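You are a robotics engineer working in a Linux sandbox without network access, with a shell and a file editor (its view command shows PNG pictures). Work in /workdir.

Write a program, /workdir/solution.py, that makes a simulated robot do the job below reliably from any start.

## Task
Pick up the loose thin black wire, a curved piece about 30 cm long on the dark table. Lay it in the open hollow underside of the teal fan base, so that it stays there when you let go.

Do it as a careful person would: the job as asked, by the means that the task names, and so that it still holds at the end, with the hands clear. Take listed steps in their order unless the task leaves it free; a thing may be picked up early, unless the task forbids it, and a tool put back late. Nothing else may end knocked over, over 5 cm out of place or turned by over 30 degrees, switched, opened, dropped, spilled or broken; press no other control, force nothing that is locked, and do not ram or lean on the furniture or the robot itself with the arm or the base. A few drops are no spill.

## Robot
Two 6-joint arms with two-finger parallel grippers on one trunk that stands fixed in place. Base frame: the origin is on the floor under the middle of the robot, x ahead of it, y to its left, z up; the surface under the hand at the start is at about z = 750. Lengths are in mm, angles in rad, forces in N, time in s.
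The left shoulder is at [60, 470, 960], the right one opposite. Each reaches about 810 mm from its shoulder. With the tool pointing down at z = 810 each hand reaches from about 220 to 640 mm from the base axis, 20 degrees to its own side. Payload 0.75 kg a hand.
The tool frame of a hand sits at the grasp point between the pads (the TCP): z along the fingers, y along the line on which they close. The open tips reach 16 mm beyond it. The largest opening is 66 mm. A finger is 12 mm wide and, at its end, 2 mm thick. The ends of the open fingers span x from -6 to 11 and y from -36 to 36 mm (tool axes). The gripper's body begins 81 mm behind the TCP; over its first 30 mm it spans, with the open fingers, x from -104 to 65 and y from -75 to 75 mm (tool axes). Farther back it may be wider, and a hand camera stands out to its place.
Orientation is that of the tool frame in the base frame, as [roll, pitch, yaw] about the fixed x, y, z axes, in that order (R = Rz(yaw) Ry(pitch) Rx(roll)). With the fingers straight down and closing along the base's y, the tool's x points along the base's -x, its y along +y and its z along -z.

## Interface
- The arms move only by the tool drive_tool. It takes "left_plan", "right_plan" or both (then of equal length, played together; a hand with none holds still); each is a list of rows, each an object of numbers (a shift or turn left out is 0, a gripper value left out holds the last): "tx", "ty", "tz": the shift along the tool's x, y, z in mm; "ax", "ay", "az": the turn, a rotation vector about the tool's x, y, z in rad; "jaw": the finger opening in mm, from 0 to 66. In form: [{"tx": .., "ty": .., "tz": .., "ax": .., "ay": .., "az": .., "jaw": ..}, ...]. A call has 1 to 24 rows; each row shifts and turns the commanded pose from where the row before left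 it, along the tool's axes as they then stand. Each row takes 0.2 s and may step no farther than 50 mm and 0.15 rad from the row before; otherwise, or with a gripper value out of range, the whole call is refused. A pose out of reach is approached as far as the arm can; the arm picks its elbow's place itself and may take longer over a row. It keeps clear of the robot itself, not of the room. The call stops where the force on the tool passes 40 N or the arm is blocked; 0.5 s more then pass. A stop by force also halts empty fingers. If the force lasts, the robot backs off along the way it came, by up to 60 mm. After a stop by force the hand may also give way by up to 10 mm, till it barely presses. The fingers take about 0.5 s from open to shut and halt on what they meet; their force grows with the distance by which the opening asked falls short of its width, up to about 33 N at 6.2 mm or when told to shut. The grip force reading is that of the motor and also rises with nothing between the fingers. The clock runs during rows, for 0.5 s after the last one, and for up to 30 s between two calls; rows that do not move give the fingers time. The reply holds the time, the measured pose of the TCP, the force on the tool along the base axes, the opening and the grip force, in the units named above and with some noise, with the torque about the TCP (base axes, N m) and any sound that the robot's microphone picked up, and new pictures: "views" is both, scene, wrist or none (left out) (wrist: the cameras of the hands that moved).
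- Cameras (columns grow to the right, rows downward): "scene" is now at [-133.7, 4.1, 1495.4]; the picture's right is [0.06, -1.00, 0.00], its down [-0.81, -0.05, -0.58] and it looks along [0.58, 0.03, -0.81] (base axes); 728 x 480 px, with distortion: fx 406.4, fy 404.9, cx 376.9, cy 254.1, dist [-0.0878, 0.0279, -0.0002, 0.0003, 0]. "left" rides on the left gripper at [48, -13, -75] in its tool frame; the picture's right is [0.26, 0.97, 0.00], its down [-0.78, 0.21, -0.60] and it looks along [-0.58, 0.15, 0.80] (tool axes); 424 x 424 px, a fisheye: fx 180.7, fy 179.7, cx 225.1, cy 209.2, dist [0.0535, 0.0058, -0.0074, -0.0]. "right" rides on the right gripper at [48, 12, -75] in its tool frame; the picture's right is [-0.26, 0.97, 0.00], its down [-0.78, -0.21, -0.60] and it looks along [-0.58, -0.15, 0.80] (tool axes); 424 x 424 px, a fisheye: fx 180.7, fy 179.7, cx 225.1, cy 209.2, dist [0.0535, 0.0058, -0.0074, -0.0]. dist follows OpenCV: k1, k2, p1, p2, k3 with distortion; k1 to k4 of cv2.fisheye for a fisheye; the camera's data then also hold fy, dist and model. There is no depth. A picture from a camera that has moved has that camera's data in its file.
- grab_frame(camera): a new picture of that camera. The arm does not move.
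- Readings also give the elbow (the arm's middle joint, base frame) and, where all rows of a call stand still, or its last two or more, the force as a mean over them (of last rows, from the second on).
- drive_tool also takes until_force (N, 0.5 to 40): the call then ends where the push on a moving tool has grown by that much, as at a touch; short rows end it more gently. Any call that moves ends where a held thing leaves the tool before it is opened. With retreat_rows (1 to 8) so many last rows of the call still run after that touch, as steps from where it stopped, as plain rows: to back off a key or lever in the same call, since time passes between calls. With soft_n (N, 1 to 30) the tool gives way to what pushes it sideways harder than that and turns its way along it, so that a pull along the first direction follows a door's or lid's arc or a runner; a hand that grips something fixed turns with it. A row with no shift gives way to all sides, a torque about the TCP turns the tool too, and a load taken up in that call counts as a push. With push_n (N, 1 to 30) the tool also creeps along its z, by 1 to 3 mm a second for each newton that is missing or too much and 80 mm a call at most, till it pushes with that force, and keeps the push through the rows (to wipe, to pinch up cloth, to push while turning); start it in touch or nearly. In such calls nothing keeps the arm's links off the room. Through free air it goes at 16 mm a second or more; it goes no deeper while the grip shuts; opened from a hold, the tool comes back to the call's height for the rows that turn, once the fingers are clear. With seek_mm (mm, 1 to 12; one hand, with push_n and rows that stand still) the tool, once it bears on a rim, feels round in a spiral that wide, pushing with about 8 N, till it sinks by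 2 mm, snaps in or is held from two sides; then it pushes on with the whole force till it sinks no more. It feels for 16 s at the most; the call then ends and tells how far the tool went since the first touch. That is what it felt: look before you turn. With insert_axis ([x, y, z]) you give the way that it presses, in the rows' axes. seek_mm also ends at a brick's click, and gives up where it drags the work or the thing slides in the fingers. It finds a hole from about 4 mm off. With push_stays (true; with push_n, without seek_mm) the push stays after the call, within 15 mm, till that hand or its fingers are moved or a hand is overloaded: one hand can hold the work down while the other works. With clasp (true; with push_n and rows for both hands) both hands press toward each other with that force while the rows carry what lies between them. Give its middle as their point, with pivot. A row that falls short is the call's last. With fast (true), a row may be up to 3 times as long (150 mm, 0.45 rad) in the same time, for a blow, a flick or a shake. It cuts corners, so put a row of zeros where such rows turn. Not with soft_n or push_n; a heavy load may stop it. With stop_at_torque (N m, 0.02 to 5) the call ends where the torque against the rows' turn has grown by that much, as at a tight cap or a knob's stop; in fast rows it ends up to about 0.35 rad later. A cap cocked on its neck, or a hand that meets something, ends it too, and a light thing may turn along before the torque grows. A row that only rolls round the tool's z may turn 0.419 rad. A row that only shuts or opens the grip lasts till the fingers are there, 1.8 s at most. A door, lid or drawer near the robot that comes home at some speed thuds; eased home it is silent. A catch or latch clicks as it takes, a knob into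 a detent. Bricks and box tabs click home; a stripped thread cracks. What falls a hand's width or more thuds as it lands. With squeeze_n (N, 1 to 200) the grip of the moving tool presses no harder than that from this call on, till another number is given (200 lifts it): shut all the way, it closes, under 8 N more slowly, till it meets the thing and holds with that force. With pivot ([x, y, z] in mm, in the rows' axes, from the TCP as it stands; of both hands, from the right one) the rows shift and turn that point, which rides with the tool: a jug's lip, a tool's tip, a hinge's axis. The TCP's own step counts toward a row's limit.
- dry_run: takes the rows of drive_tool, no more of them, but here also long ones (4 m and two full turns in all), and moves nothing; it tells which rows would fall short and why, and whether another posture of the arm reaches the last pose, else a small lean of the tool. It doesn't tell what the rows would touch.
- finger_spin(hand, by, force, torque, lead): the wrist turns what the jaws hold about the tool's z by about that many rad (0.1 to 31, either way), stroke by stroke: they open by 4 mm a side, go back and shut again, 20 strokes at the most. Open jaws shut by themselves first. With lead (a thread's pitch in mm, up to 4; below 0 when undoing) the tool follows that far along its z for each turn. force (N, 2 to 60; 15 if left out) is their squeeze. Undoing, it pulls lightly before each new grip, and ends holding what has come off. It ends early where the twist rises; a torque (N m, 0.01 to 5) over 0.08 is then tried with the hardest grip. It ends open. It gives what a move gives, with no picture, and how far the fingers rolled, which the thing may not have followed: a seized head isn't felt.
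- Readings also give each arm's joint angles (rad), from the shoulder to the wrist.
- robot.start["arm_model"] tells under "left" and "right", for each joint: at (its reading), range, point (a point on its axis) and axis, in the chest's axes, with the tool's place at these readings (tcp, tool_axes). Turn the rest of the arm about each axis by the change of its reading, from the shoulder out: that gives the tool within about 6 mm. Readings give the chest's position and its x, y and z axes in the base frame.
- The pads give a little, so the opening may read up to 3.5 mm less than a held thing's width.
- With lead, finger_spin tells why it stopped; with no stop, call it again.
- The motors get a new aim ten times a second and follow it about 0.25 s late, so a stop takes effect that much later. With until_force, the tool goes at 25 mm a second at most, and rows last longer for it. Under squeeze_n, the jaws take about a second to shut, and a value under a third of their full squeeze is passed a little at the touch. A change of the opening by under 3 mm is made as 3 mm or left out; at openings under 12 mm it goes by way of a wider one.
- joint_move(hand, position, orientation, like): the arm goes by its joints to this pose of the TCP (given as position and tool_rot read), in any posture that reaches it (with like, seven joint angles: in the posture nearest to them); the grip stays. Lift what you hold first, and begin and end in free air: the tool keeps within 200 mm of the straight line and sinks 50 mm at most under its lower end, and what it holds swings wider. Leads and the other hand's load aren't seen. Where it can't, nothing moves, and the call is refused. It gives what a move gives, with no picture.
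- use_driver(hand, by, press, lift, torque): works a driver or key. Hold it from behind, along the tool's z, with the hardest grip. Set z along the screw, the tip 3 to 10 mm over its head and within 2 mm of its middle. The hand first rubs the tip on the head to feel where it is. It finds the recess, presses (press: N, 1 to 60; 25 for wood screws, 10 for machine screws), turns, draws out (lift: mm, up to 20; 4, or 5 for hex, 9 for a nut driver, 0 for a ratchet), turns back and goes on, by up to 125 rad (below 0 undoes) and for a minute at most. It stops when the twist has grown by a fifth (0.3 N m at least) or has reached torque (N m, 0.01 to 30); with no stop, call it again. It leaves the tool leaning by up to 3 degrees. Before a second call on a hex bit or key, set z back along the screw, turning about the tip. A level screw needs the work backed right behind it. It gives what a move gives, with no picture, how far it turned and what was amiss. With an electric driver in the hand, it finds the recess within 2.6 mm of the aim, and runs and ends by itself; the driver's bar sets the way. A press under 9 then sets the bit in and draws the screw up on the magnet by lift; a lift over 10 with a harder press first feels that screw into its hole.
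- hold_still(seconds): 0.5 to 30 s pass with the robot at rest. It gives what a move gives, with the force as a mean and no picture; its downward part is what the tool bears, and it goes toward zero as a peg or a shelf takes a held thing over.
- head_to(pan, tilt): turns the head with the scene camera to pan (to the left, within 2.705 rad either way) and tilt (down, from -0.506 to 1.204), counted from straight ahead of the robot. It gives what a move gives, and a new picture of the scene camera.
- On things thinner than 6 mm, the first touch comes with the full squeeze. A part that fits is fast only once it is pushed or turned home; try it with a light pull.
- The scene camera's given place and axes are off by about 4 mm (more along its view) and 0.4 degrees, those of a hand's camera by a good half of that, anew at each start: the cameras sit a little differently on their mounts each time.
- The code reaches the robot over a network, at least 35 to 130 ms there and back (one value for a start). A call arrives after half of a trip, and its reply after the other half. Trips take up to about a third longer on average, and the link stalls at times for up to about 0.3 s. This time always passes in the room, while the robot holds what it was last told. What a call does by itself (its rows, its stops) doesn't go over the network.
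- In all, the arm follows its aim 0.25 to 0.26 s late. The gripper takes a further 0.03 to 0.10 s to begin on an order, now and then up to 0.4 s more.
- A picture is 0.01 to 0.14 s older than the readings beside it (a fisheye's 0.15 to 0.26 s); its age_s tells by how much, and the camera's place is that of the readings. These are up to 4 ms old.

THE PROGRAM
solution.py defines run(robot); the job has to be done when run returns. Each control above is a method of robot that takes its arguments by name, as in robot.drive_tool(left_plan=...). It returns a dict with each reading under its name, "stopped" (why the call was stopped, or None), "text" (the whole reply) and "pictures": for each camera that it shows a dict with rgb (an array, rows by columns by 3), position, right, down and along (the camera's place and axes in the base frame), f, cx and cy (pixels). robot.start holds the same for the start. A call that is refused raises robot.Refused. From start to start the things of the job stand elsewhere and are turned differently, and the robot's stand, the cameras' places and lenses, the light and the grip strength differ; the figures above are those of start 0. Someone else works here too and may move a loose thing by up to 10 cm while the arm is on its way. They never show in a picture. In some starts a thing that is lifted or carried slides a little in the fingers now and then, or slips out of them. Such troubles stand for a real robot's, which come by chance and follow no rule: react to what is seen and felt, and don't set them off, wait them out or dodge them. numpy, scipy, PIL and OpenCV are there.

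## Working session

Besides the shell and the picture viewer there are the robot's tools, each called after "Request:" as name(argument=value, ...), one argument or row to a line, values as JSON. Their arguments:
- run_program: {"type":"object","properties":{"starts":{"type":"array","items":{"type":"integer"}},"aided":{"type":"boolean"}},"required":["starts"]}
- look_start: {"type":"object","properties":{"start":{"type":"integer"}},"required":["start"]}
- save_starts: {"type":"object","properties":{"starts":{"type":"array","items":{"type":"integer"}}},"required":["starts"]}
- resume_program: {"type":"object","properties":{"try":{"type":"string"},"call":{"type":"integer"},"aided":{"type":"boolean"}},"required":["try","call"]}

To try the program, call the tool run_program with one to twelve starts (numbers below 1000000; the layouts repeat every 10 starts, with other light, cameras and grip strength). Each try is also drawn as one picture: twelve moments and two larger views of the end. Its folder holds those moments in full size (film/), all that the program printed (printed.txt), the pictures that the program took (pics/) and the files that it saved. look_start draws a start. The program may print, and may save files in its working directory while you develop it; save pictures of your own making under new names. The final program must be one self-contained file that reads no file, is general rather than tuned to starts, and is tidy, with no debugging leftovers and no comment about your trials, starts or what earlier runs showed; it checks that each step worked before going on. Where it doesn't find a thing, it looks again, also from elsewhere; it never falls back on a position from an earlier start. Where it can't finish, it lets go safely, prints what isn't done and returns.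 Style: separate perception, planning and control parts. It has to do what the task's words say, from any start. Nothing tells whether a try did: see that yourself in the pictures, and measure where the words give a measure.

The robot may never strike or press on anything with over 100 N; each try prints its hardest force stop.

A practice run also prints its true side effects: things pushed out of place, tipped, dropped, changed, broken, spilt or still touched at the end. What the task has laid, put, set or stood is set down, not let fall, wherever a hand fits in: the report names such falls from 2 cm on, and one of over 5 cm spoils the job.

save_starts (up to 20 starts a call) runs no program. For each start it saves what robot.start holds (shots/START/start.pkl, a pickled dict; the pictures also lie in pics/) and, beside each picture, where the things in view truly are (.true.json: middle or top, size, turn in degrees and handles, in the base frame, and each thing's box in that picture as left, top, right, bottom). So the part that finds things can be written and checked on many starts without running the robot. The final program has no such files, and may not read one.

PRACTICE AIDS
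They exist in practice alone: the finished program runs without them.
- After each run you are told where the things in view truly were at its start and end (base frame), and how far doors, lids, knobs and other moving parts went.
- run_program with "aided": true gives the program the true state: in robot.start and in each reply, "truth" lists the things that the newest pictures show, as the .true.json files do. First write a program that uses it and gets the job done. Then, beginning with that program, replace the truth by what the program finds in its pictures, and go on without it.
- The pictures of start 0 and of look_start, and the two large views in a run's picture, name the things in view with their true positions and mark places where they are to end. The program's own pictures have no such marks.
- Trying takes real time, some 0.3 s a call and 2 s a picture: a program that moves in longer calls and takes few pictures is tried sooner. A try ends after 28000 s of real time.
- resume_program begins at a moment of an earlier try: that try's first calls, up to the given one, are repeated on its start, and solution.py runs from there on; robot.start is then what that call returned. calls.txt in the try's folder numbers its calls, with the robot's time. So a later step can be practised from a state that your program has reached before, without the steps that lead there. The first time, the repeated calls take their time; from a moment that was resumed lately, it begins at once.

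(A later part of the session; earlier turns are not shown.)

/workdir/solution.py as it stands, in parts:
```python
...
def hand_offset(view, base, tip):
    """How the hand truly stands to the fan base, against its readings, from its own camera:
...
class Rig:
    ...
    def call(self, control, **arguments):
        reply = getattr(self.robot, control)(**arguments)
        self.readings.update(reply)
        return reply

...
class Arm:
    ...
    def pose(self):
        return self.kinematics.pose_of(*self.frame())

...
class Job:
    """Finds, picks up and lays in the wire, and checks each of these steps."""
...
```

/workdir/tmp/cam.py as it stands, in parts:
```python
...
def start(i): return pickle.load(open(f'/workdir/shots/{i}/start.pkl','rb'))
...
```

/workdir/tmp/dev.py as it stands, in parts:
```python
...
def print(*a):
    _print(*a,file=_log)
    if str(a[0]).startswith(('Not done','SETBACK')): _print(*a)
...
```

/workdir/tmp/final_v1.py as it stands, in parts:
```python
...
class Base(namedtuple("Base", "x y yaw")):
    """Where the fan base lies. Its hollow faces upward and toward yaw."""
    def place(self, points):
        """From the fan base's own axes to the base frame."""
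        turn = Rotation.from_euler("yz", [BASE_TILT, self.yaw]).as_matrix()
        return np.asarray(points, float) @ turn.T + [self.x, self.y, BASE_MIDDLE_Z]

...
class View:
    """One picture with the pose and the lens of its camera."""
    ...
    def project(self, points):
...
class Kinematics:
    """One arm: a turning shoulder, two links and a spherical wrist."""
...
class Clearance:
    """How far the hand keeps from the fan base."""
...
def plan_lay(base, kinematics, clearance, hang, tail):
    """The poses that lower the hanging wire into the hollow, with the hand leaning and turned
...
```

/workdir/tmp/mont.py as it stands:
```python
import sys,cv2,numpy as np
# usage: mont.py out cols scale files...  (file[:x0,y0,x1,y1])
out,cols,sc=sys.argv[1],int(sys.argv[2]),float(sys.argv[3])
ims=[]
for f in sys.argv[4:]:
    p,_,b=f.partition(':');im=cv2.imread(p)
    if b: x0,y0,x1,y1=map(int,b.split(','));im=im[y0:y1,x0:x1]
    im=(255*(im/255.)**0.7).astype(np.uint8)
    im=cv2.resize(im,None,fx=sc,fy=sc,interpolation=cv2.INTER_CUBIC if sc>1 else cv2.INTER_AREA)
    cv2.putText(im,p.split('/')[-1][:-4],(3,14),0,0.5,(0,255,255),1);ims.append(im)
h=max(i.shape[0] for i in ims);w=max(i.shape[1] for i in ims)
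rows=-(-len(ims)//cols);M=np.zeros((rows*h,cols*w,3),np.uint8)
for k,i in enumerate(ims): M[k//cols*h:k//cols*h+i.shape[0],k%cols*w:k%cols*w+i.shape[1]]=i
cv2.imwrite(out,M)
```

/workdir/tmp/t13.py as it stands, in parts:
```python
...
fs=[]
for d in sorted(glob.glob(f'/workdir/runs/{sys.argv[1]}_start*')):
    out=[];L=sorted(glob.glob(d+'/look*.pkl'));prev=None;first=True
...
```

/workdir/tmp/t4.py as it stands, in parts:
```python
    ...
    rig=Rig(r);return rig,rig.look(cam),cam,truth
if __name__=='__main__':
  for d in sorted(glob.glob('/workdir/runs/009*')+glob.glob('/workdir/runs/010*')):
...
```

```bash
cd /workdir && python3 tmp/mont.py tmp/m.png 3 1.3 runs/024_start104/pics/082_left.png runs/024_start104/pics/089_left.png runs/024_start104/pics/107_left.png runs/024_start104/pics/110_left.png runs/024_start104/pics/111_left.png runs/024_start104/pics/075_scene.png:100,50,524,474
```

```text
(no output)
```

View /workdir/tmp/m.png

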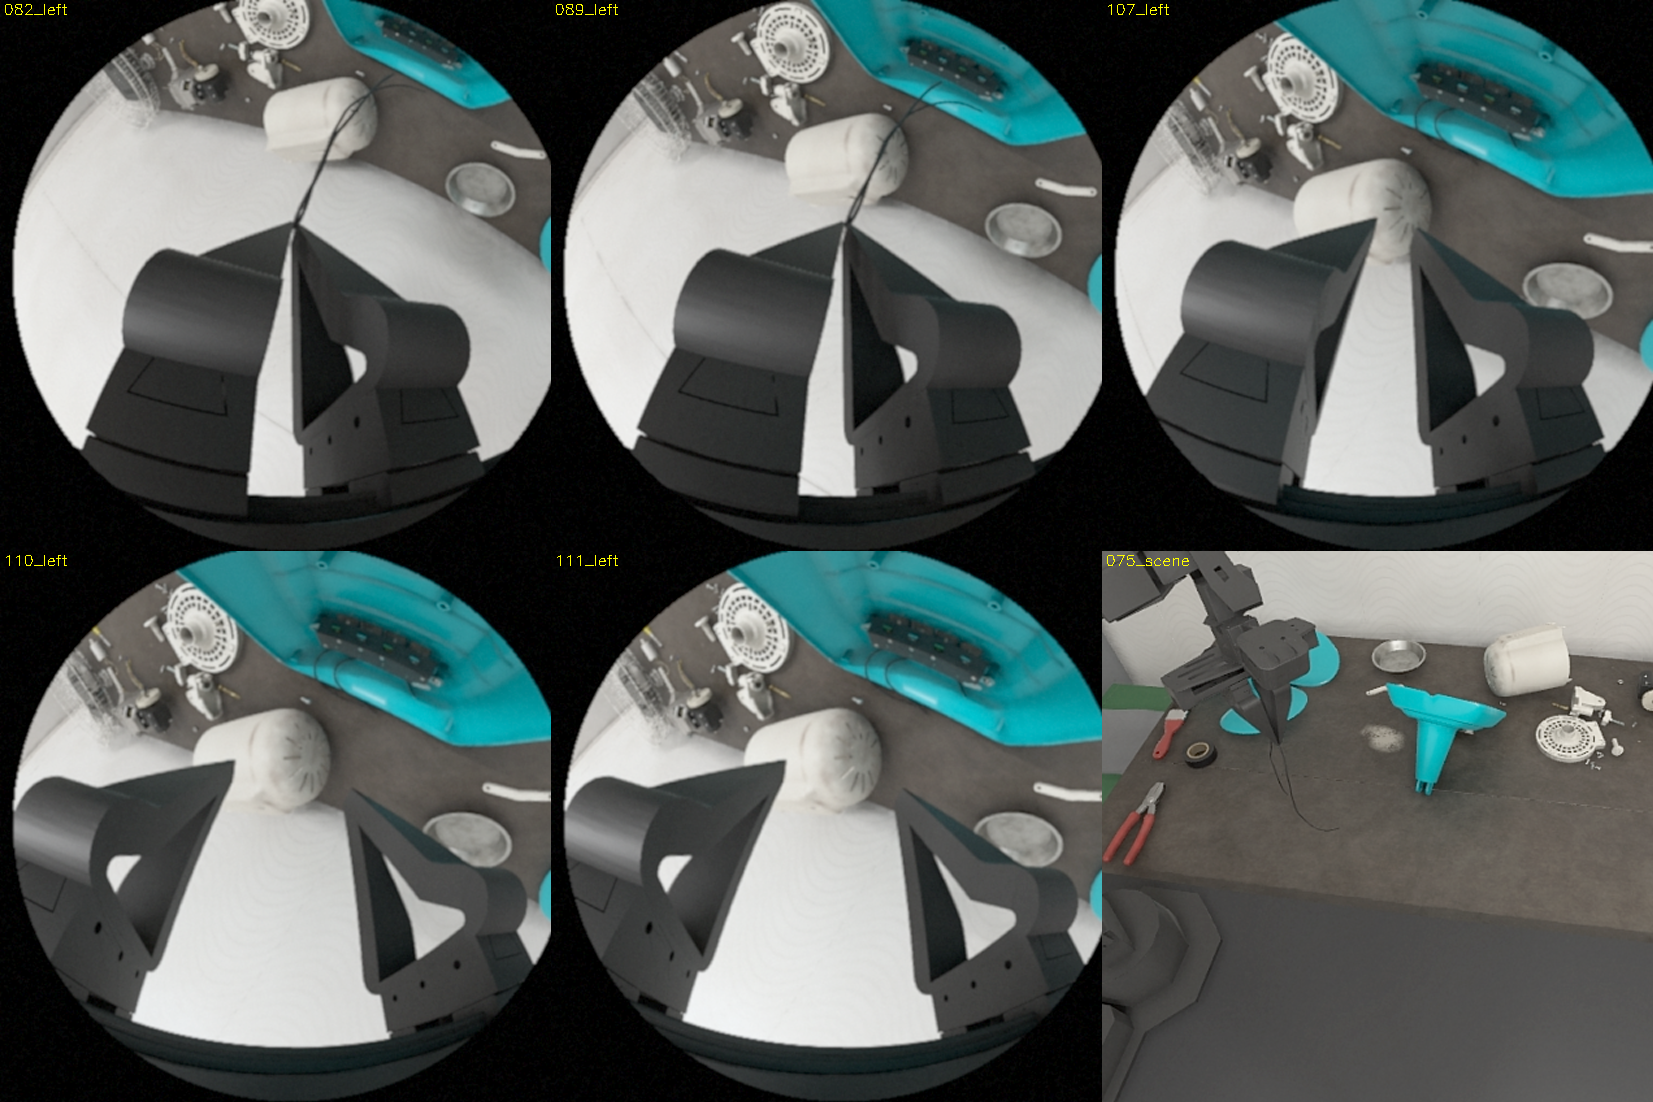

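```bash
cd /workdir && python3 - <<'E'
import cv2,numpy as np
im=cv2.imread('runs/024_start104/pics/111_left.png')
c=im[20:180,190:400]
c=cv2.resize(c,None,fx=6,fy=6,interpolation=cv2.INTER_CUBIC)
c=(255*(c/255.)**0.7).astype(np.uint8)
cv2.imwrite('tmp/m.png',c)
E
```

```text
(no output)
```

View /workdir/tmp/m.png

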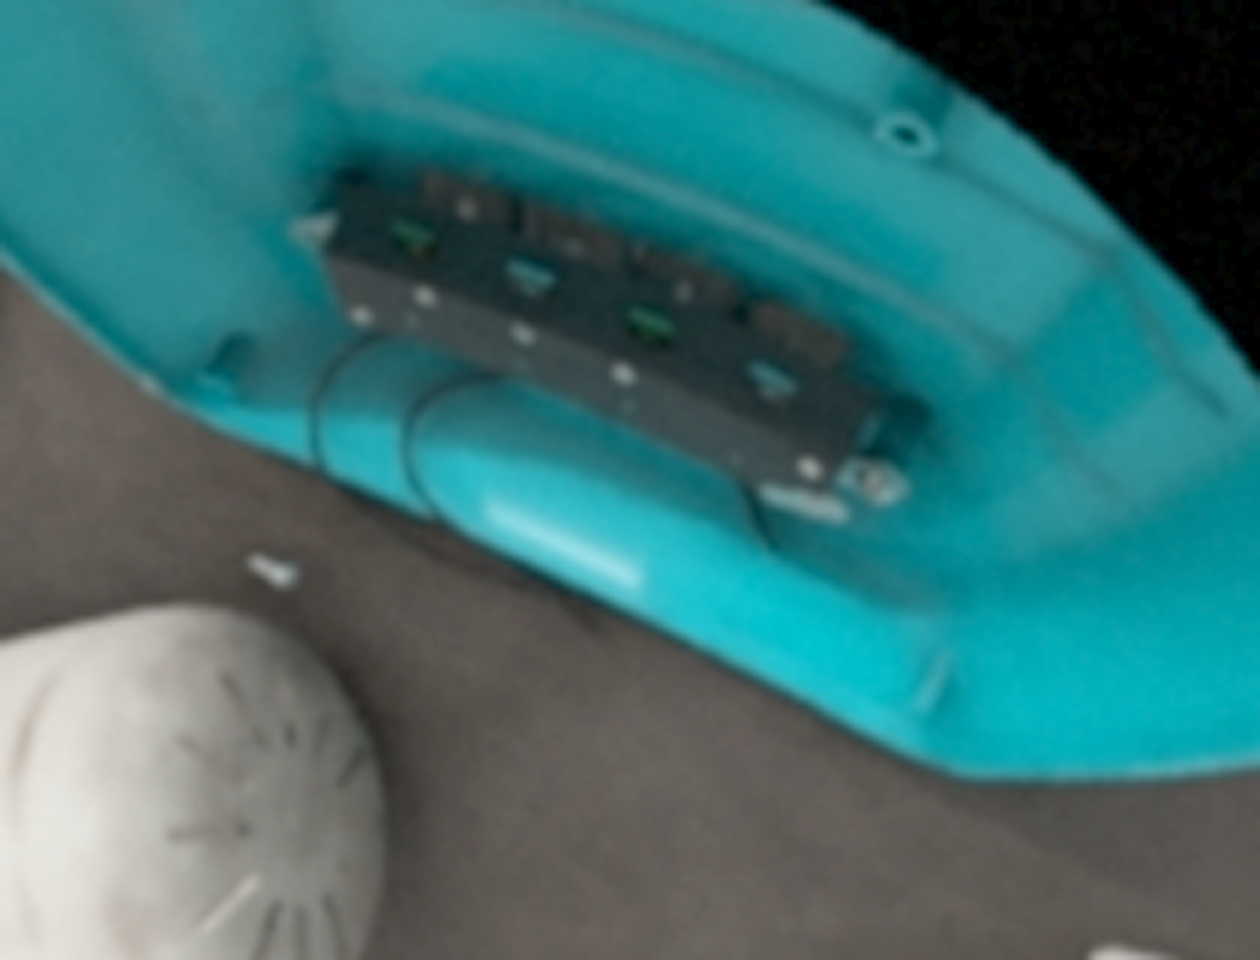

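```bash
cd /workdir && cat > tmp/ends.py <<'E'
"""Montage of the last hand view and last head view of each try of a run, cropped round the fan base."""
import sys,glob,json,os,cv2,numpy as np
sys.path.insert(0,'/workdir')
import importlib.util
spec=importlib.util.spec_from_file_location('s','/workdir/tmp/final_v1.py');S=importlib.util.module_from_spec(spec);spec.loader.exec_module(S)
B={0:(562,151,-7),1:(535,103,172),2:(474,188,-176),3:(547,140,-176),4:(544,145,-11),5:(481,188,166),6:(476,138,-7),7:(428,46,83),8:(473,180,-89),9:(516,193,3)}
def load(f):
    j=json.load(open(f[:-4]+'.json'));j['rgb']=cv2.imread(f)[...,::-1];return S.View(j)
def crop(f,base,n=400):
    v=load(f);p=v.project(base.place(S.RIM));p=p[(p>0).all(1)&(p<v.rgb.shape[1::-1]).all(1)]
    if len(p)<3: return np.zeros((n,n,3),np.uint8)
    c=(p.min(0)+p.max(0))/2;h=max((p.max(0)-p.min(0)).max()*0.6,40)
    M=np.array([[n/2/h,0,n/2-c[0]*n/2/h],[0,n/2/h,n/2-c[1]*n/2/h]])
    im=cv2.warpAffine(v.rgb,M,(n,n),flags=cv2.INTER_CUBIC).clip(0,255)
    return (255*(im/255)**.75).astype(np.uint8)[...,::-1].copy()
if __name__=='__main__':
    tiles=[]
    for d in sorted(glob.glob(f'runs/{sys.argv[1]}_start*')):
        s=int(d.split('start')[-1]);b=B[s%10];base=S.Base(b[0],b[1],np.radians(b[2]))
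        if len(sys.argv)>2 and str(s) not in sys.argv[2:]: continue
        fs=[sorted(glob.glob(d+'/pics/*_left.png'))[-1]]
        if np.cos(base.yaw)<0.5: fs=[sorted(glob.glob(d+'/pics/*_scene.png'))[-1]]+fs
        for f in fs:
            t=crop(f,base);cv2.putText(t,f'{s} {os.path.basename(f)[:-4]}',(4,16),0,.55,(0,255,255),1);tiles.append(t)
    while len(tiles)%4: tiles.append(np.zeros_like(tiles[0]))
    cv2.imwrite('tmp/m.png',np.vstack([np.hstack(tiles[i:i+4]) for i in range(0,len(tiles),4)]))
E
cat runs/024_start104/pics/111_left.json; python3 tmp/ends.py 024
```

```text
{"position": [568.1, 162.7, 966.6], "right": [0.1011, 0.8567, -0.5058], "down": [0.469, 0.4073, 0.7838], "along": [0.8774, -0.3164, -0.3606], "f": 180.7, "cx": 225.1, "cy": 209.2, "fy": 179.7, "dist": [0.0535, 0.0058, -0.0074, -0.0], "model": "fisheye", "age_s": 0.17}
```

View /workdir/tmp/m.png

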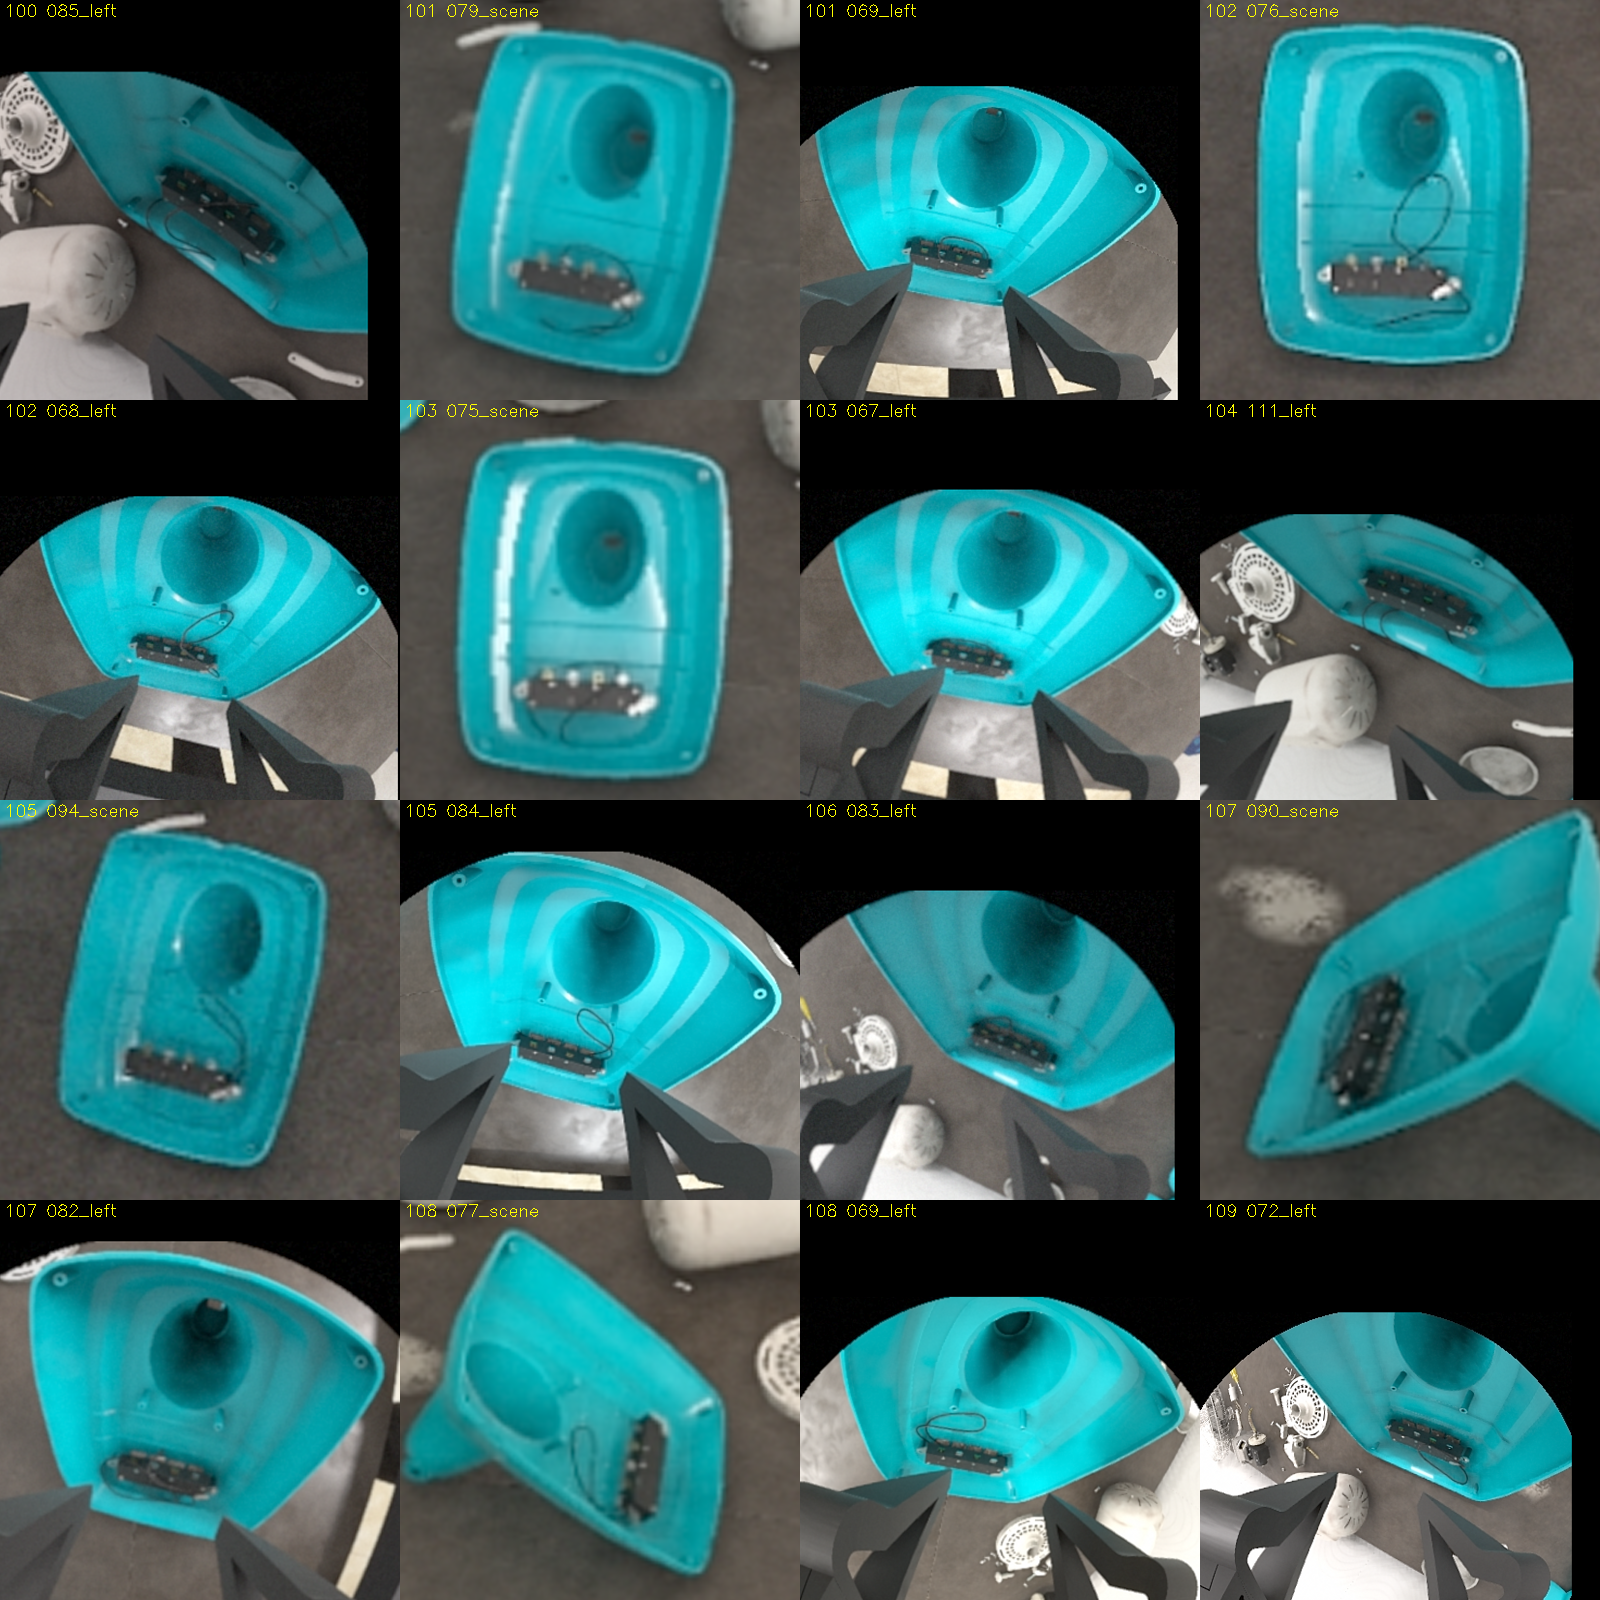

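```bash
cd /workdir && export OMP_NUM_THREADS=1 OPENBLAS_NUM_THREADS=1 && cat > tmp/t20.py <<'E'
import sys,pickle,glob,numpy as np,importlib.util
spec=importlib.util.spec_from_file_location('s',sys.argv[1]);S=importlib.util.module_from_spec(spec);spec.loader.exec_module(S)
B={0:(562,151,-7),1:(535,103,172),2:(474,188,-176),3:(547,140,-176),4:(544,145,-11),5:(481,188,166),6:(476,138,-7),7:(428,46,83),8:(473,180,-89),9:(516,193,3)}
st=pickle.load(open(sorted(glob.glob('shots/*/start.pkl'))[0],'rb'))
K=S.Kinematics(st,'left');C=S.Clearance()
np.set_printoptions(suppress=True,linewidth=200)
print(K.shoulder,K.upper,K.fore,K.hand)
for l in map(int,sys.argv[2:]):
    b=S.Base(B[l][0],B[l][1],np.radians(B[l][2]))
    for hang,tail in((175,1),(205,1),(205,-1)):
        p=S.plan_lay(b,K,C,hang,tail)
        Q=S.Rotation.from_euler('z',b.yaw).as_matrix()
        loc=(p.poses[:,:3]-[b.x,b.y,750])@Q
        lean=p.poses[:,3:5]@Q[:2,:2]
        print(l,hang,tail,'gap %.0f strain %.0f cost %.0f'%p[1:],' | '.join(f"{a[0]:.0f},{a[1]:.0f},{a[2]:.0f} l{c[0]:.2f},{c[1]:.2f} y{np.degrees(y-b.yaw):.0f}" for a,c,y in zip(loc,lean,p.poses[:,5])))
E
python3 tmp/t20.py tmp/final_v1.py 0 4 6 9 7 8 1; ls runs/ | cut -c1-3 | uniq -c | tr '\n' ' '
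```

```text
[ 60.  470.  959.9] 305.853249124478 299.99056651834906 199.71041535182883
0 175 1 gap 20 strain 0 cost 192 56,0,325 l-0.78,0.45 y-5 | 69,0,230 l-0.65,0.42 y-7 | 107,-5,162 l-0.56,0.42 y-9 | 109,-1,87 l-0.55,0.28 y-13
0 205 1 gap 20 strain 0 cost 205 52,0,355 l-0.79,0.57 y7 | 66,0,260 l-0.64,0.57 y8 | 104,-2,169 l-0.48,0.70 y12 | 106,-3,88 l-0.53,0.30 y-17
0 205 -1 gap 23 strain 0 cost 142 69,0,355 l-0.91,0.48 y0 | 83,0,260 l-0.76,0.45 y1 | 107,3,170 l-0.55,0.45 y0 | 118,1,89 l-0.62,0.21 y-17
4 175 1 gap 20 strain 0 cost 169 56,-0,325 l-0.74,0.45 y2 | 69,0,230 l-0.59,0.45 y3 | 105,6,158 l-0.48,0.48 y5 | 105,-2,87 l-0.50,0.20 y-17
4 205 1 gap 20 strain 0 cost 170 54,0,355 l-0.79,0.48 y2 | 66,0,260 l-0.62,0.49 y3 | 99,-0,176 l-0.47,0.55 y2 | 106,2,86 l-0.50,0.20 y-16
4 205 -1 gap 22 strain 0 cost 131 70,0,355 l-0.85,0.52 y6 | 83,-0,260 l-0.70,0.52 y9 | 105,3,168 l-0.46,0.61 y12 | 107,-4,86 l-0.51,0.23 y-18
6 175 1 gap 30 strain 0 cost 38 58,0,325 l-0.47,0.46 y-4 | 69,0,230 l-0.30,0.42 y-5 | 71,4,155 l-0.09,0.43 y-8 | 84,3,74 l-0.09,0.19 y-6
6 205 1 gap 28 strain 0 cost 40 54,0,354 l-0.50,0.52 y-5 | 66,0,260 l-0.33,0.48 y-6 | 71,0,171 l-0.15,0.50 y-10 | 83,4,73 l-0.08,0.22 y-5
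6 205 -1 gap 28 strain 0 cost 31 72,0,355 l-0.60,0.48 y0 | 83,0,260 l-0.42,0.44 y-0 | 88,2,168 l-0.27,0.44 y1 | 95,1,72 l-0.23,0.21 y-8
9 175 1 gap 29 strain 0 cost 35 58,0,325 l-0.43,0.51 y-2 | 69,0,230 l-0.26,0.48 y-3 | 76,-1,153 l-0.13,0.56 y-4 | 82,-0,73 l-0.08,0.24 y-7
9 205 1 gap 28 strain 0 cost 38 55,0,355 l-0.49,0.53 y-4 | 66,-0,260 l-0.30,0.50 y-5 | 69,3,169 l-0.12,0.51 y-9 | 83,0,73 l-0.08,0.24 y-7
9 205 -1 gap 31 strain 0 cost 29 72,0,355 l-0.57,0.52 y-0 | 84,0,260 l-0.39,0.49 y-1 | 84,2,170 l-0.16,0.47 y-1 | 96,0,71 l-0.23,0.22 y-8
7 175 1 gap 32 strain 0 cost 4 66,0,325 l0.26,0.29 y-0 | 69,0,230 l0.17,0.15 y0 | 67,0,153 l0.12,0.05 y0 | 63,-1,71 l0.15,0.03 y1
7 205 1 gap 32 strain 0 cost 5 63,1,355 l0.32,0.36 y-0 | 66,0,260 l0.21,0.18 y-0 | 64,0,168 l0.15,0.06 y-0 | 63,2,70 l0.16,-0.00 y-0
7 205 -1 gap 32 strain 0 cost 5 81,0,355 l0.29,0.33 y0 | 84,0,260 l0.20,0.16 y-0 | 82,0,168 l0.15,0.04 y0 | 84,-0,69 l0.16,-0.01 y0
8 175 1 gap 31 strain 0 cost 9 59,-0,325 l-0.24,-0.42 y1 | 69,0,230 l-0.10,-0.28 y1 | 67,-0,154 l0.02,-0.22 y1 | 69,-2,72 l0.05,-0.14 y1
8 205 1 gap 32 strain 0 cost 11 56,-0,355 l-0.25,-0.51 y5 | 66,-0,260 l-0.08,-0.38 y6 | 67,1,167 l0.09,-0.31 y8 | 70,-2,72 l0.05,-0.13 y1
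8 205 -1 gap 32 strain 0 cost 8 75,-1,355 l-0.39,-0.45 y1 | 84,-0,260 l-0.24,-0.30 y1 | 82,-0,168 l-0.12,-0.18 y2 | 83,-2,72 l-0.03,-0.12 y3
1 175 1 gap 32 strain 0 cost 6 68,-0,325 l0.43,-0.21 y-360 | 69,0,230 l0.29,-0.10 y-359 | 70,-1,152 l0.23,-0.03 y-359 | 64,0,71 l0.11,0.00 y-360
1 205 1 gap 32 strain 0 cost 7 65,-1,355 l0.49,-0.28 y-361 | 66,-0,260 l0.30,-0.15 y-361 | 64,-0,168 l0.19,-0.06 y-361 | 64,-1,71 l0.13,-0.01 y-361
1 205 -1 gap 32 strain 0 cost 6 82,-0,355 l0.45,-0.25 y-360 | 84,0,260 l0.27,-0.13 y-360 | 82,0,168 l0.18,-0.05 y-360 | 84,0,69 l0.17,-0.00 y-360
      1 002       1 003       1 004       1 006       1 007       2 008       2 009       8 010       1 011       8 012       4 013       4 014       2 015      10 016       6 017      10 018       8 019      10 020       8 021       1 022       8 023      10 024 
```

```bash
cd /workdir && cat tmp/summ.py; for r in 017 018 019 020 021 023; do python3 tmp/summ.py $r 2>/dev/null | grep -E "^0.._start.*[0469] "; done
```

```text
import sys,re,glob,numpy as np
for d in sorted(glob.glob(f'/workdir/runs/{sys.argv[1]}_start*'),key=lambda d:int(d.split('start')[-1])):
    try: L=open(d+'/log.txt').read().split('\n')
    except FileNotFoundError: continue
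    T=[l for l in L if l.startswith('TRUE')]
    out=d.split('/')[-1]
    g=[l for l in L if l.startswith('GRIP')]
    if g: out+=' hang %.0f'%float(re.findall(r'float64\(([-\d.]+)',g[-1])[0])
    out+=' sq '+' '.join('%s/%.1f'%(l.split()[1],float(l.split()[2])) for l in L if l.startswith('SQUEEZE'))
    out+=' pinches %d'%sum(1 for l in L if ' n=4 ' in l and re.search(r'w=[0-3]\.',l) and float(l.split('[')[1].split(',')[2])<756)
    if T:
        m=re.search(r'local (\[.*?\]) (\[\[.*\]\]) ([-\d.]+)',T[-1]); c,cs,top=eval(m[1]),np.array(eval(m[2])),float(m[3])
        Z=cs[:,0]*.695+(cs[:,2]-35)*.719
        out+=f' mean {c} d={np.linalg.norm(np.array(c)-[60,0,46]):.0f} top {top:.0f} maxZ {Z.max():.0f} minZ {Z.min():.0f} umax {cs[:,0].max()} v {cs[:,1].min()}..{cs[:,1].max()}'
    print(out)
    for l in L:
        if l.startswith(('SETBACK','Not done','CHECK')) or ('STOP' in l and 'as much as was asked' not in l) or 'thud' in l: print('     ',l[:200])
017_start60 sq  pinches 12 mean [-309, 73, 6] d=378 top 22 maxZ -201 minZ -247 umax -255 v -44..216
017_start61 sq  pinches 6 mean [259, -59, 1] d=212 top 2 maxZ 174 minZ 111 umax 285 v -185..22
017_start62 sq  pinches 13 mean [169, -57, 4] d=130 top 15 maxZ 122 minZ 42 umax 208 v -190..46
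017_start67 sq  pinches 11 mean [134, 201, 6] d=218 top 22 maxZ 159 minZ -5 umax 264 v 139..212
017_start68 sq  pinches 9 mean [-111, -222, 7] d=283 top 25 maxZ -35 minZ -188 umax -15 v -259..-148
017_start69 sq  pinches 12 mean [-260, 101, 6] d=338 top 18 maxZ -152 minZ -234 umax -183 v 9..227
018_start70 hang 196 sq 1.3/-1.0 1.6/2.2 pinches 2 mean [100, -5, 268] d=226 top 348 maxZ 274 minZ 165 umax 110 v -16..21
018_start71 hang 169 sq 1.6/3.5 pinches 7 mean [79, -21, 35] d=30 top 70 maxZ 52 minZ 49 umax 109 v -54..41
018_start72 hang 183 sq 1.3/2.6 pinches 1 mean [72, -15, 50] d=20 top 81 maxZ 54 minZ 48 umax 113 v -53..43
018_start73 hang 171 sq 1.5/2.3 pinches 1 mean [72, -15, 48] d=19 top 82 maxZ 54 minZ 48 umax 113 v -48..51
018_start74 hang 236 sq 1.7/1.6 pinches 5 mean [103, 0, 299] d=257 top 388 maxZ 302 minZ 180 umax 109 v -11..33
018_start75 hang 194 sq 1.4/1.2 pinches 1 mean [65, -24, 49] d=25 top 63 maxZ 57 minZ 47 umax 74 v -63..39
018_start76 hang 237 sq 1.3/2.4 pinches 2 mean [96, -21, 25] d=47 top 53 maxZ 68 minZ 50 umax 115 v -51..44
018_start77 hang 261 sq 1.6/0.8 pinches 1 mean [100, -13, 32] d=44 top 52 maxZ 71 minZ 49 umax 120 v -61..35
018_start78 hang 189 sq 1.5/2.6 pinches 4 mean [67, 15, 48] d=17 top 77 maxZ 60 minZ 48 umax 75 v -58..46
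018_start79 hang 207 sq 1.5/2.4 pinches 1 mean [86, -18, 32] d=35 top 59 maxZ 62 minZ 49 umax 103 v -54..38
019_start80 sq  pinches 0 mean [-320, 43, 1] d=385 top 2 maxZ -209 minZ -264 umax -266 v -45..188
019_start81 sq  pinches 0 mean [244, -47, 1] d=195 top 2 maxZ 162 minZ 106 umax 268 v -192..41
019_start82 sq  pinches 0 mean [170, -57, 1] d=132 top 2 maxZ 122 minZ 43 umax 211 v -190..40
019_start84 sq  pinches 0 mean [-305, 30, 1] d=369 top 2 maxZ -195 minZ -250 umax -245 v -54..178
019_start86 sq  pinches 0 mean [-230, 17, 1] d=294 top 2 maxZ -147 minZ -202 umax -176 v -71..162
019_start87 sq  pinches 0 mean [114, 193, 1] d=205 top 2 maxZ 156 minZ -6 umax 259 v 139..219
019_start88 sq  pinches 0 mean [-107, -221, 1] d=281 top 2 maxZ -33 minZ -194 umax -12 v -258..-155
019_start89 sq  pinches 0 mean [-261, 104, 1] d=340 top 2 maxZ -156 minZ -233 umax -190 v 8..238
020_start70 hang 200 sq 1.3/2.9 pinches 1 mean [95, -21, 33] d=43 top 64 maxZ 68 minZ 64 umax 113 v -59..33
020_start72 hang 189 sq 1.5/1.6 pinches 3 mean [72, -1, 47] d=12 top 75 maxZ 77 minZ 31 umax 130 v -23..60
020_start74 hang 189 sq 1.3/2.8 pinches 6 mean [82, -24, 38] d=34 top 67 maxZ 60 minZ 52 umax 112 v -57..25
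020_start76 hang 194 sq 1.3/3.0 pinches 2 mean [84, -21, 30] d=36 top 54 maxZ 61 minZ 50 umax 112 v -59..35
020_start77 hang 236 sq 1.6/1.3 pinches 5 mean [106, -9, 25] d=51 top 52 maxZ 92 minZ 49 umax 116 v -61..39
020_start79 hang 195 sq 1.5/1.3 pinches 1 mean [85, -19, 32] d=34 top 63 maxZ 62 minZ 49 umax 108 v -60..38
020_start80 hang 249 sq 1.7/1.0 pinches 1 mean [92, -16, 34] d=38 top 70 maxZ 78 minZ 52 umax 100 v -59..29
020_start84 hang 182 sq 1.5/1.3 pinches 3 mean [94, -16, 23] d=44 top 52 maxZ 65 minZ 51 umax 108 v -47..44
020_start90 hang 234 sq 1.4/2.3 pinches 1 mean [102, -16, 20] d=52 top 53 maxZ 68 minZ 54 umax 120 v -56..31
020_start94 hang 201 sq 1.6/0.6 1.6/1.2 pinches 4 mean [97, -17, 28] d=45 top 61 maxZ 62 minZ 53 umax 107 v -51..39
021_start91 hang 240 sq 1.6/2.8 1.6/0.6 0.6/-1.0 1.2/2.8 pinches 11 mean [111, -20, 23] d=59 top 55 maxZ 85 minZ 61 umax 135 v -69..35
021_start92 hang 268 sq 1.6/1.4 1.5/1.3 pinches 4 mean [90, 24, 38] d=39 top 58 maxZ 81 minZ 48 umax 136 v -7..61
021_start93 hang 261 sq 1.6/1.3 0.6/-1.0 pinches 1 mean [256, -139, -748] d=830 top -747 maxZ -343 minZ -432 umax 318 v -199..-99
021_start95 hang 171 sq 1.5/1.7 1.5/1.1 pinches 2 mean [100, -31, 28] d=54 top 51 maxZ 85 minZ 41 umax 137 v -80..16
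021_start96 hang 213 sq 1.5/2.1 1.5/1.3 pinches 3 mean [91, -14, 28] d=38 top 61 maxZ 66 minZ 50 umax 117 v -56..39
021_start97 hang 213 sq 0.0/18.4 1.4/-1.0 2.2/2.3 pinches 3 mean [87, 14, 39] d=31 top 68 maxZ 64 minZ 48 umax 111 v -16..76
021_start98 hang 219 sq 1.7/0.7 1.7/1.2 pinches 3 mean [85, 28, 37] d=39 top 70 maxZ 66 minZ 46 umax 120 v -38..75
021_start99 hang 291 sq 1.6/3.0 1.3/1.7 pinches 2 mean [102, -14, 108] d=76 top 229 maxZ 176 minZ 61 umax 113 v -42..51
023_start31 hang 178 sq 1.4/3.0 pinches 2 mean [87, -12, 29] d=34 top 52 maxZ 64 minZ 49 umax 109 v -55..59
023_start32 hang 183 sq 1.5/2.2 pinches 2 mean [92, 5, 29] d=37 top 69 maxZ 70 minZ 50 umax 127 v -53..31
023_start33 hang 170 sq 1.5/1.8 pinches 2 mean [91, -7, 26] d=38 top 51 maxZ 57 minZ 49 umax 96 v -43..58
023_start35 hang 195 sq 1.7/0.9 pinches 2 mean [73, 11, 43] d=17 top 75 maxZ 63 minZ 49 umax 121 v -59..50
023_start40 hang 204 sq 1.3/1.4 pinches 2 mean [103, -15, 29] d=49 top 59 maxZ 75 minZ 60 umax 110 v -53..38
023_start41 hang 167 sq 1.4/2.5 pinches 3 mean [92, -9, 24] d=40 top 53 maxZ 64 minZ 49 umax 107 v -42..61
023_start46 hang 183 sq 1.2/2.8 pinches 3 mean [95, -17, 26] d=44 top 53 maxZ 68 minZ 49 umax 115 v -46..45
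023_start49 hang 218 sq 1.6/1.3 pinches 2 mean [90, -13, 27] d=38 top 58 maxZ 65 minZ 52 umax 122 v -56..42
```

```bash
cd /workdir && which gcc cc g++ clang; python3 -c "import numba" 2>&1 | tail -1; nproc; for d in runs/020_start{70,74,80,84,90,94} runs/023_start40; do echo $d $(ls $d/pics/*_left.png | tail -7 | xargs -n1 basename) $(grep -h "^GRIP" $d/log.txt | cut -c1-120); done
```

```text
ModuleNotFoundError: No module named 'numba'
2
runs/020_start70 040_left.png 047_left.png 059_left.png 067_left.png 070_left.png 071_left.png 072_left.png GRIP [ 2.4201e+02 2.5748e+02 7.5000e+02 1.1000e-01 1.7000e-01 -2.1300e+00] (np.float64(200.47815093274724), -1) {1:
runs/020_start74 085_left.png 094_left.png 102_left.png 104_left.png 112_left.png 120_left.png 123_left.png GRIP [ 2.4189e+02 2.3969e+02 7.5000e+02 1.2000e-01 1.6000e-01 -2.2200e+00] (np.float64(189.39974856484358), -1) {1:
runs/020_start80 076_left.png 084_left.png 092_left.png 095_left.png 102_left.png 110_left.png 112_left.png GRIP [257.24 293.47 750. 0. 0. -1.95] (np.float64(248.94371728246063), -1) {1: 25.0, -1: np.float64(0.0)}
runs/020_start84 045_left.png 052_left.png 065_left.png 073_left.png 075_left.png 076_left.png 078_left.png GRIP [ 2.3815e+02 2.3689e+02 7.5000e+02 1.1000e-01 1.7000e-01 -2.1700e+00] (np.float64(182.28456938666582), -1) {1:
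runs/020_start90 071_left.png 079_left.png 087_left.png 089_left.png 097_left.png 105_left.png 107_left.png GRIP [257.01 287.43 750. 0. 0. -1.97] (np.float64(233.67435648332776), -1) {1: 25.0, -1: np.float64(0.0)}
runs/020_start94 093_left.png 100_left.png 109_left.png 111_left.png 119_left.png 127_left.png 129_left.png GRIP [ 2.4264e+02 2.4351e+02 7.5000e+02 1.2000e-01 1.6000e-01 -2.2200e+00] (np.float64(200.58062139808897), -1) {1:
runs/023_start40 022_left.png 043_left.png 050_left.png 062_left.png 070_left.png 073_left.png 074_left.png GRIP [ 2.4212e+02 2.5870e+02 7.5000e+02 1.0000e-01 1.7000e-01 -2.1100e+00] (np.float64(203.67476999417605), -1) {1:which: no gcc in (/usr/local/sbin:/usr/local/bin:/usr/sbin:/usr/bin:/sbin:/bin)
which: no cc in (/usr/local/sbin:/usr/local/bin:/usr/sbin:/usr/bin:/sbin:/bin)
which: no g++ in (/usr/local/sbin:/usr/local/bin:/usr/sbin:/usr/bin:/sbin:/bin)
which: no clang in (/usr/local/sbin:/usr/local/bin:/usr/sbin:/usr/bin:/sbin:/bin)
```

```bash
cd /workdir && cat > tmp/pairs.py <<'E'
"""For dev runs: the hand's view just before the first opening over the hollow, and the next one."""
import sys,glob,pickle,cv2,numpy as np
tiles=[]
for d in sys.argv[1:]:
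    L=[pickle.load(open(f,'rb')) for f in sorted(glob.glob(d+'/look*.pkl'))]
    L=[l for l in L if 'left' in l[1]]
    k=[i for i in range(1,len(L)) if L[i-1][0]['left_width']<5 and L[i][0]['left_width']>10 and L[i][0]['left_position'][0]>480]
    if not k: continue
    for i in (k[0]-1,k[0]):
        im=np.array(L[i][1]['left']['rgb'])[20:250,160:390,::-1]
        im=cv2.resize(im,(400,400),interpolation=cv2.INTER_CUBIC);im=(255*(im/255.)**.75).astype(np.uint8)
        cv2.putText(im,d[5:]+(' held' if i<k[0] else ''),(4,394),0,.55,(0,255,255),1);tiles.append(im)
while len(tiles)%4: tiles.append(np.zeros_like(tiles[0]))
cv2.imwrite('tmp/m.png',np.vstack([np.hstack(tiles[i:i+4]) for i in range(0,len(tiles),4)]))
E
python3 tmp/pairs.py runs/020_start{70,74,80,84,90,94} runs/023_start{40,46}
```

```text
(no output)
```

View /workdir/tmp/m.png

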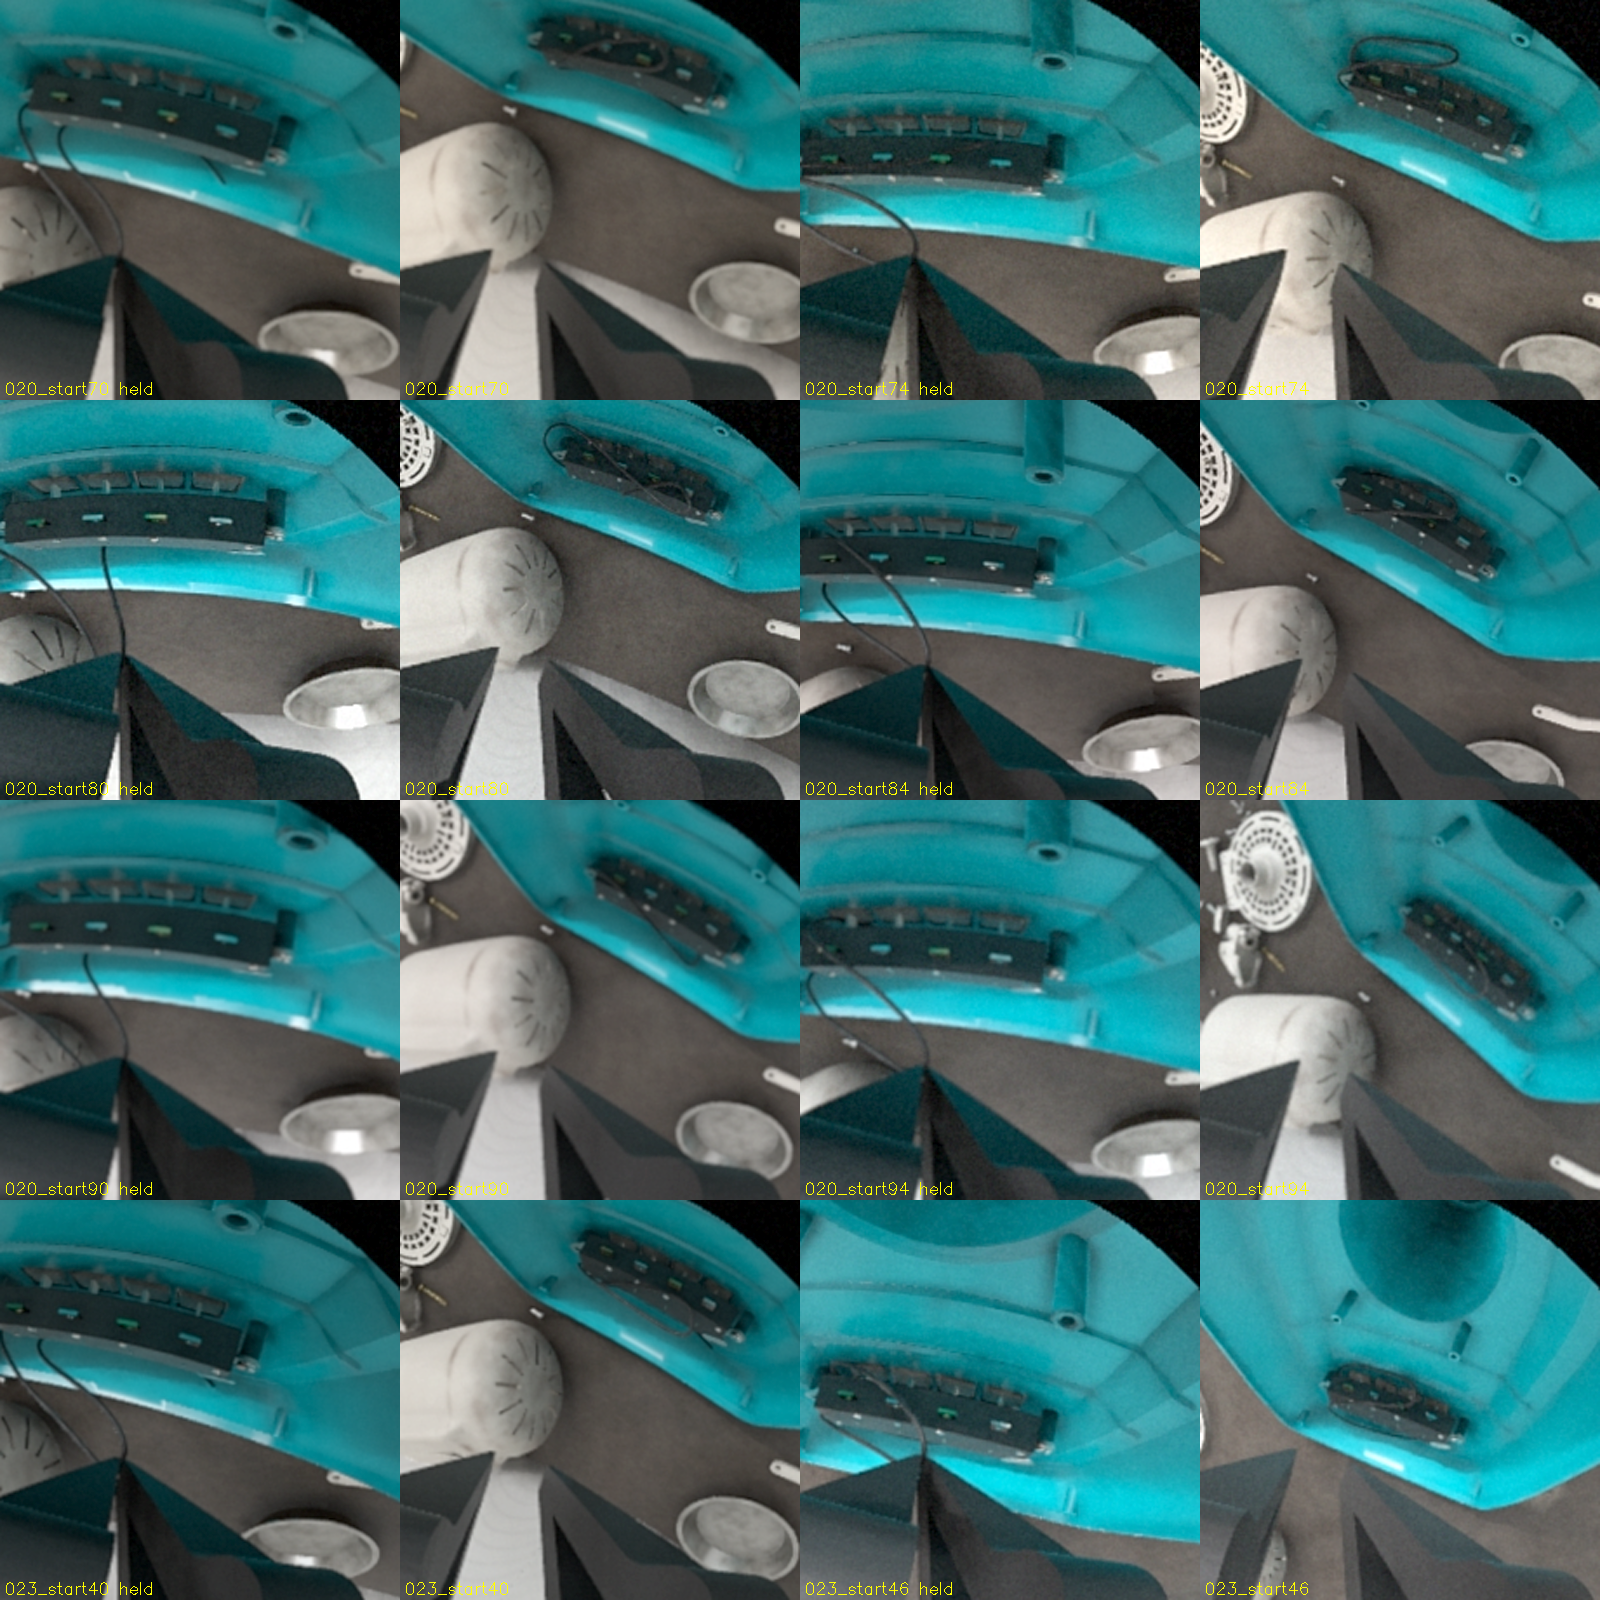

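```bash
cd /workdir && cat > tmp/exp_head.py <<'E'


# ---- experiment
_B={0:(562,151,-7),4:(544,145,-11),6:(476,138,-7),9:(516,193,3)}
def _setup(robot,layout):
    import pickle
    st=pickle.load(open('/workdir/tmp/start.pkl','rb'))
    for k in st:
        if k not in robot.start: robot.start[k]=st[k]
    robot.start['pictures']=st['pictures']
    job=Job(robot);job.arm=job.rig.arms['left'];b=_B[layout];job.base=Base(b[0],b[1],np.radians(b[2]))
    return job
def _tell(job,tag):
    r=job.rig.call('grab_frame',camera='left');b=job.base
    Q=Rotation.from_euler('z',b.yaw).as_matrix();f=lambda P:np.round((np.array(P)-[b.x,b.y,750])@Q).astype(int).tolist()
    p=job.arm.pose()
    print(tag,'tip',f(p[:3]),np.round(p[3:5]@Q[:2,:2],2),round(np.degrees(p[5]-b.yaw)),'w',r['left_width'],[(f(t['centre']),f(t['corners']),t['top_z']-750) for t in r.get('truth') or [] if t['name']=='black wire'])
E
cp $(ls shots/*/start.pkl | head -1) tmp/start.pkl
cat > tmp/exp1.py <<'E'
def run(robot):
    b=Base(544,145,np.radians(-11))
    Q=Rotation.from_euler('z',b.yaw).as_matrix();f=lambda P:np.round((np.array(P)-[b.x,b.y,750])@Q).astype(int).tolist()
    print(list(robot.start))
    def tell(tag):
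        r=robot.grab_frame(camera='left')
        A=Rotation.from_euler('xyz',r['left_tool_rot']).as_matrix();tip=np.array(r['left_position'])+16*A[:,2]
        v=View(r['pictures']['left'])
        o=hand_offset(v,b,tip)
        print(tag,f(tip),o and f(tip+o[0]),np.round(A[:,2]@Q,2),r['left_width'],[(f(t['centre']),f(t['corners']),t['top_z']-750) for t in r.get('truth') or [] if t['name']=='black wire'])
    tell('held')
    robot.drive_tool(left_plan=[{'jaw':16.0},{},{},{}])
    tell('open')
    robot.hold_still(seconds=1.0)
    tell('later')
E
cat tmp/final_v1.py tmp/exp1.py > solution.py
```

```text
(no output)
```

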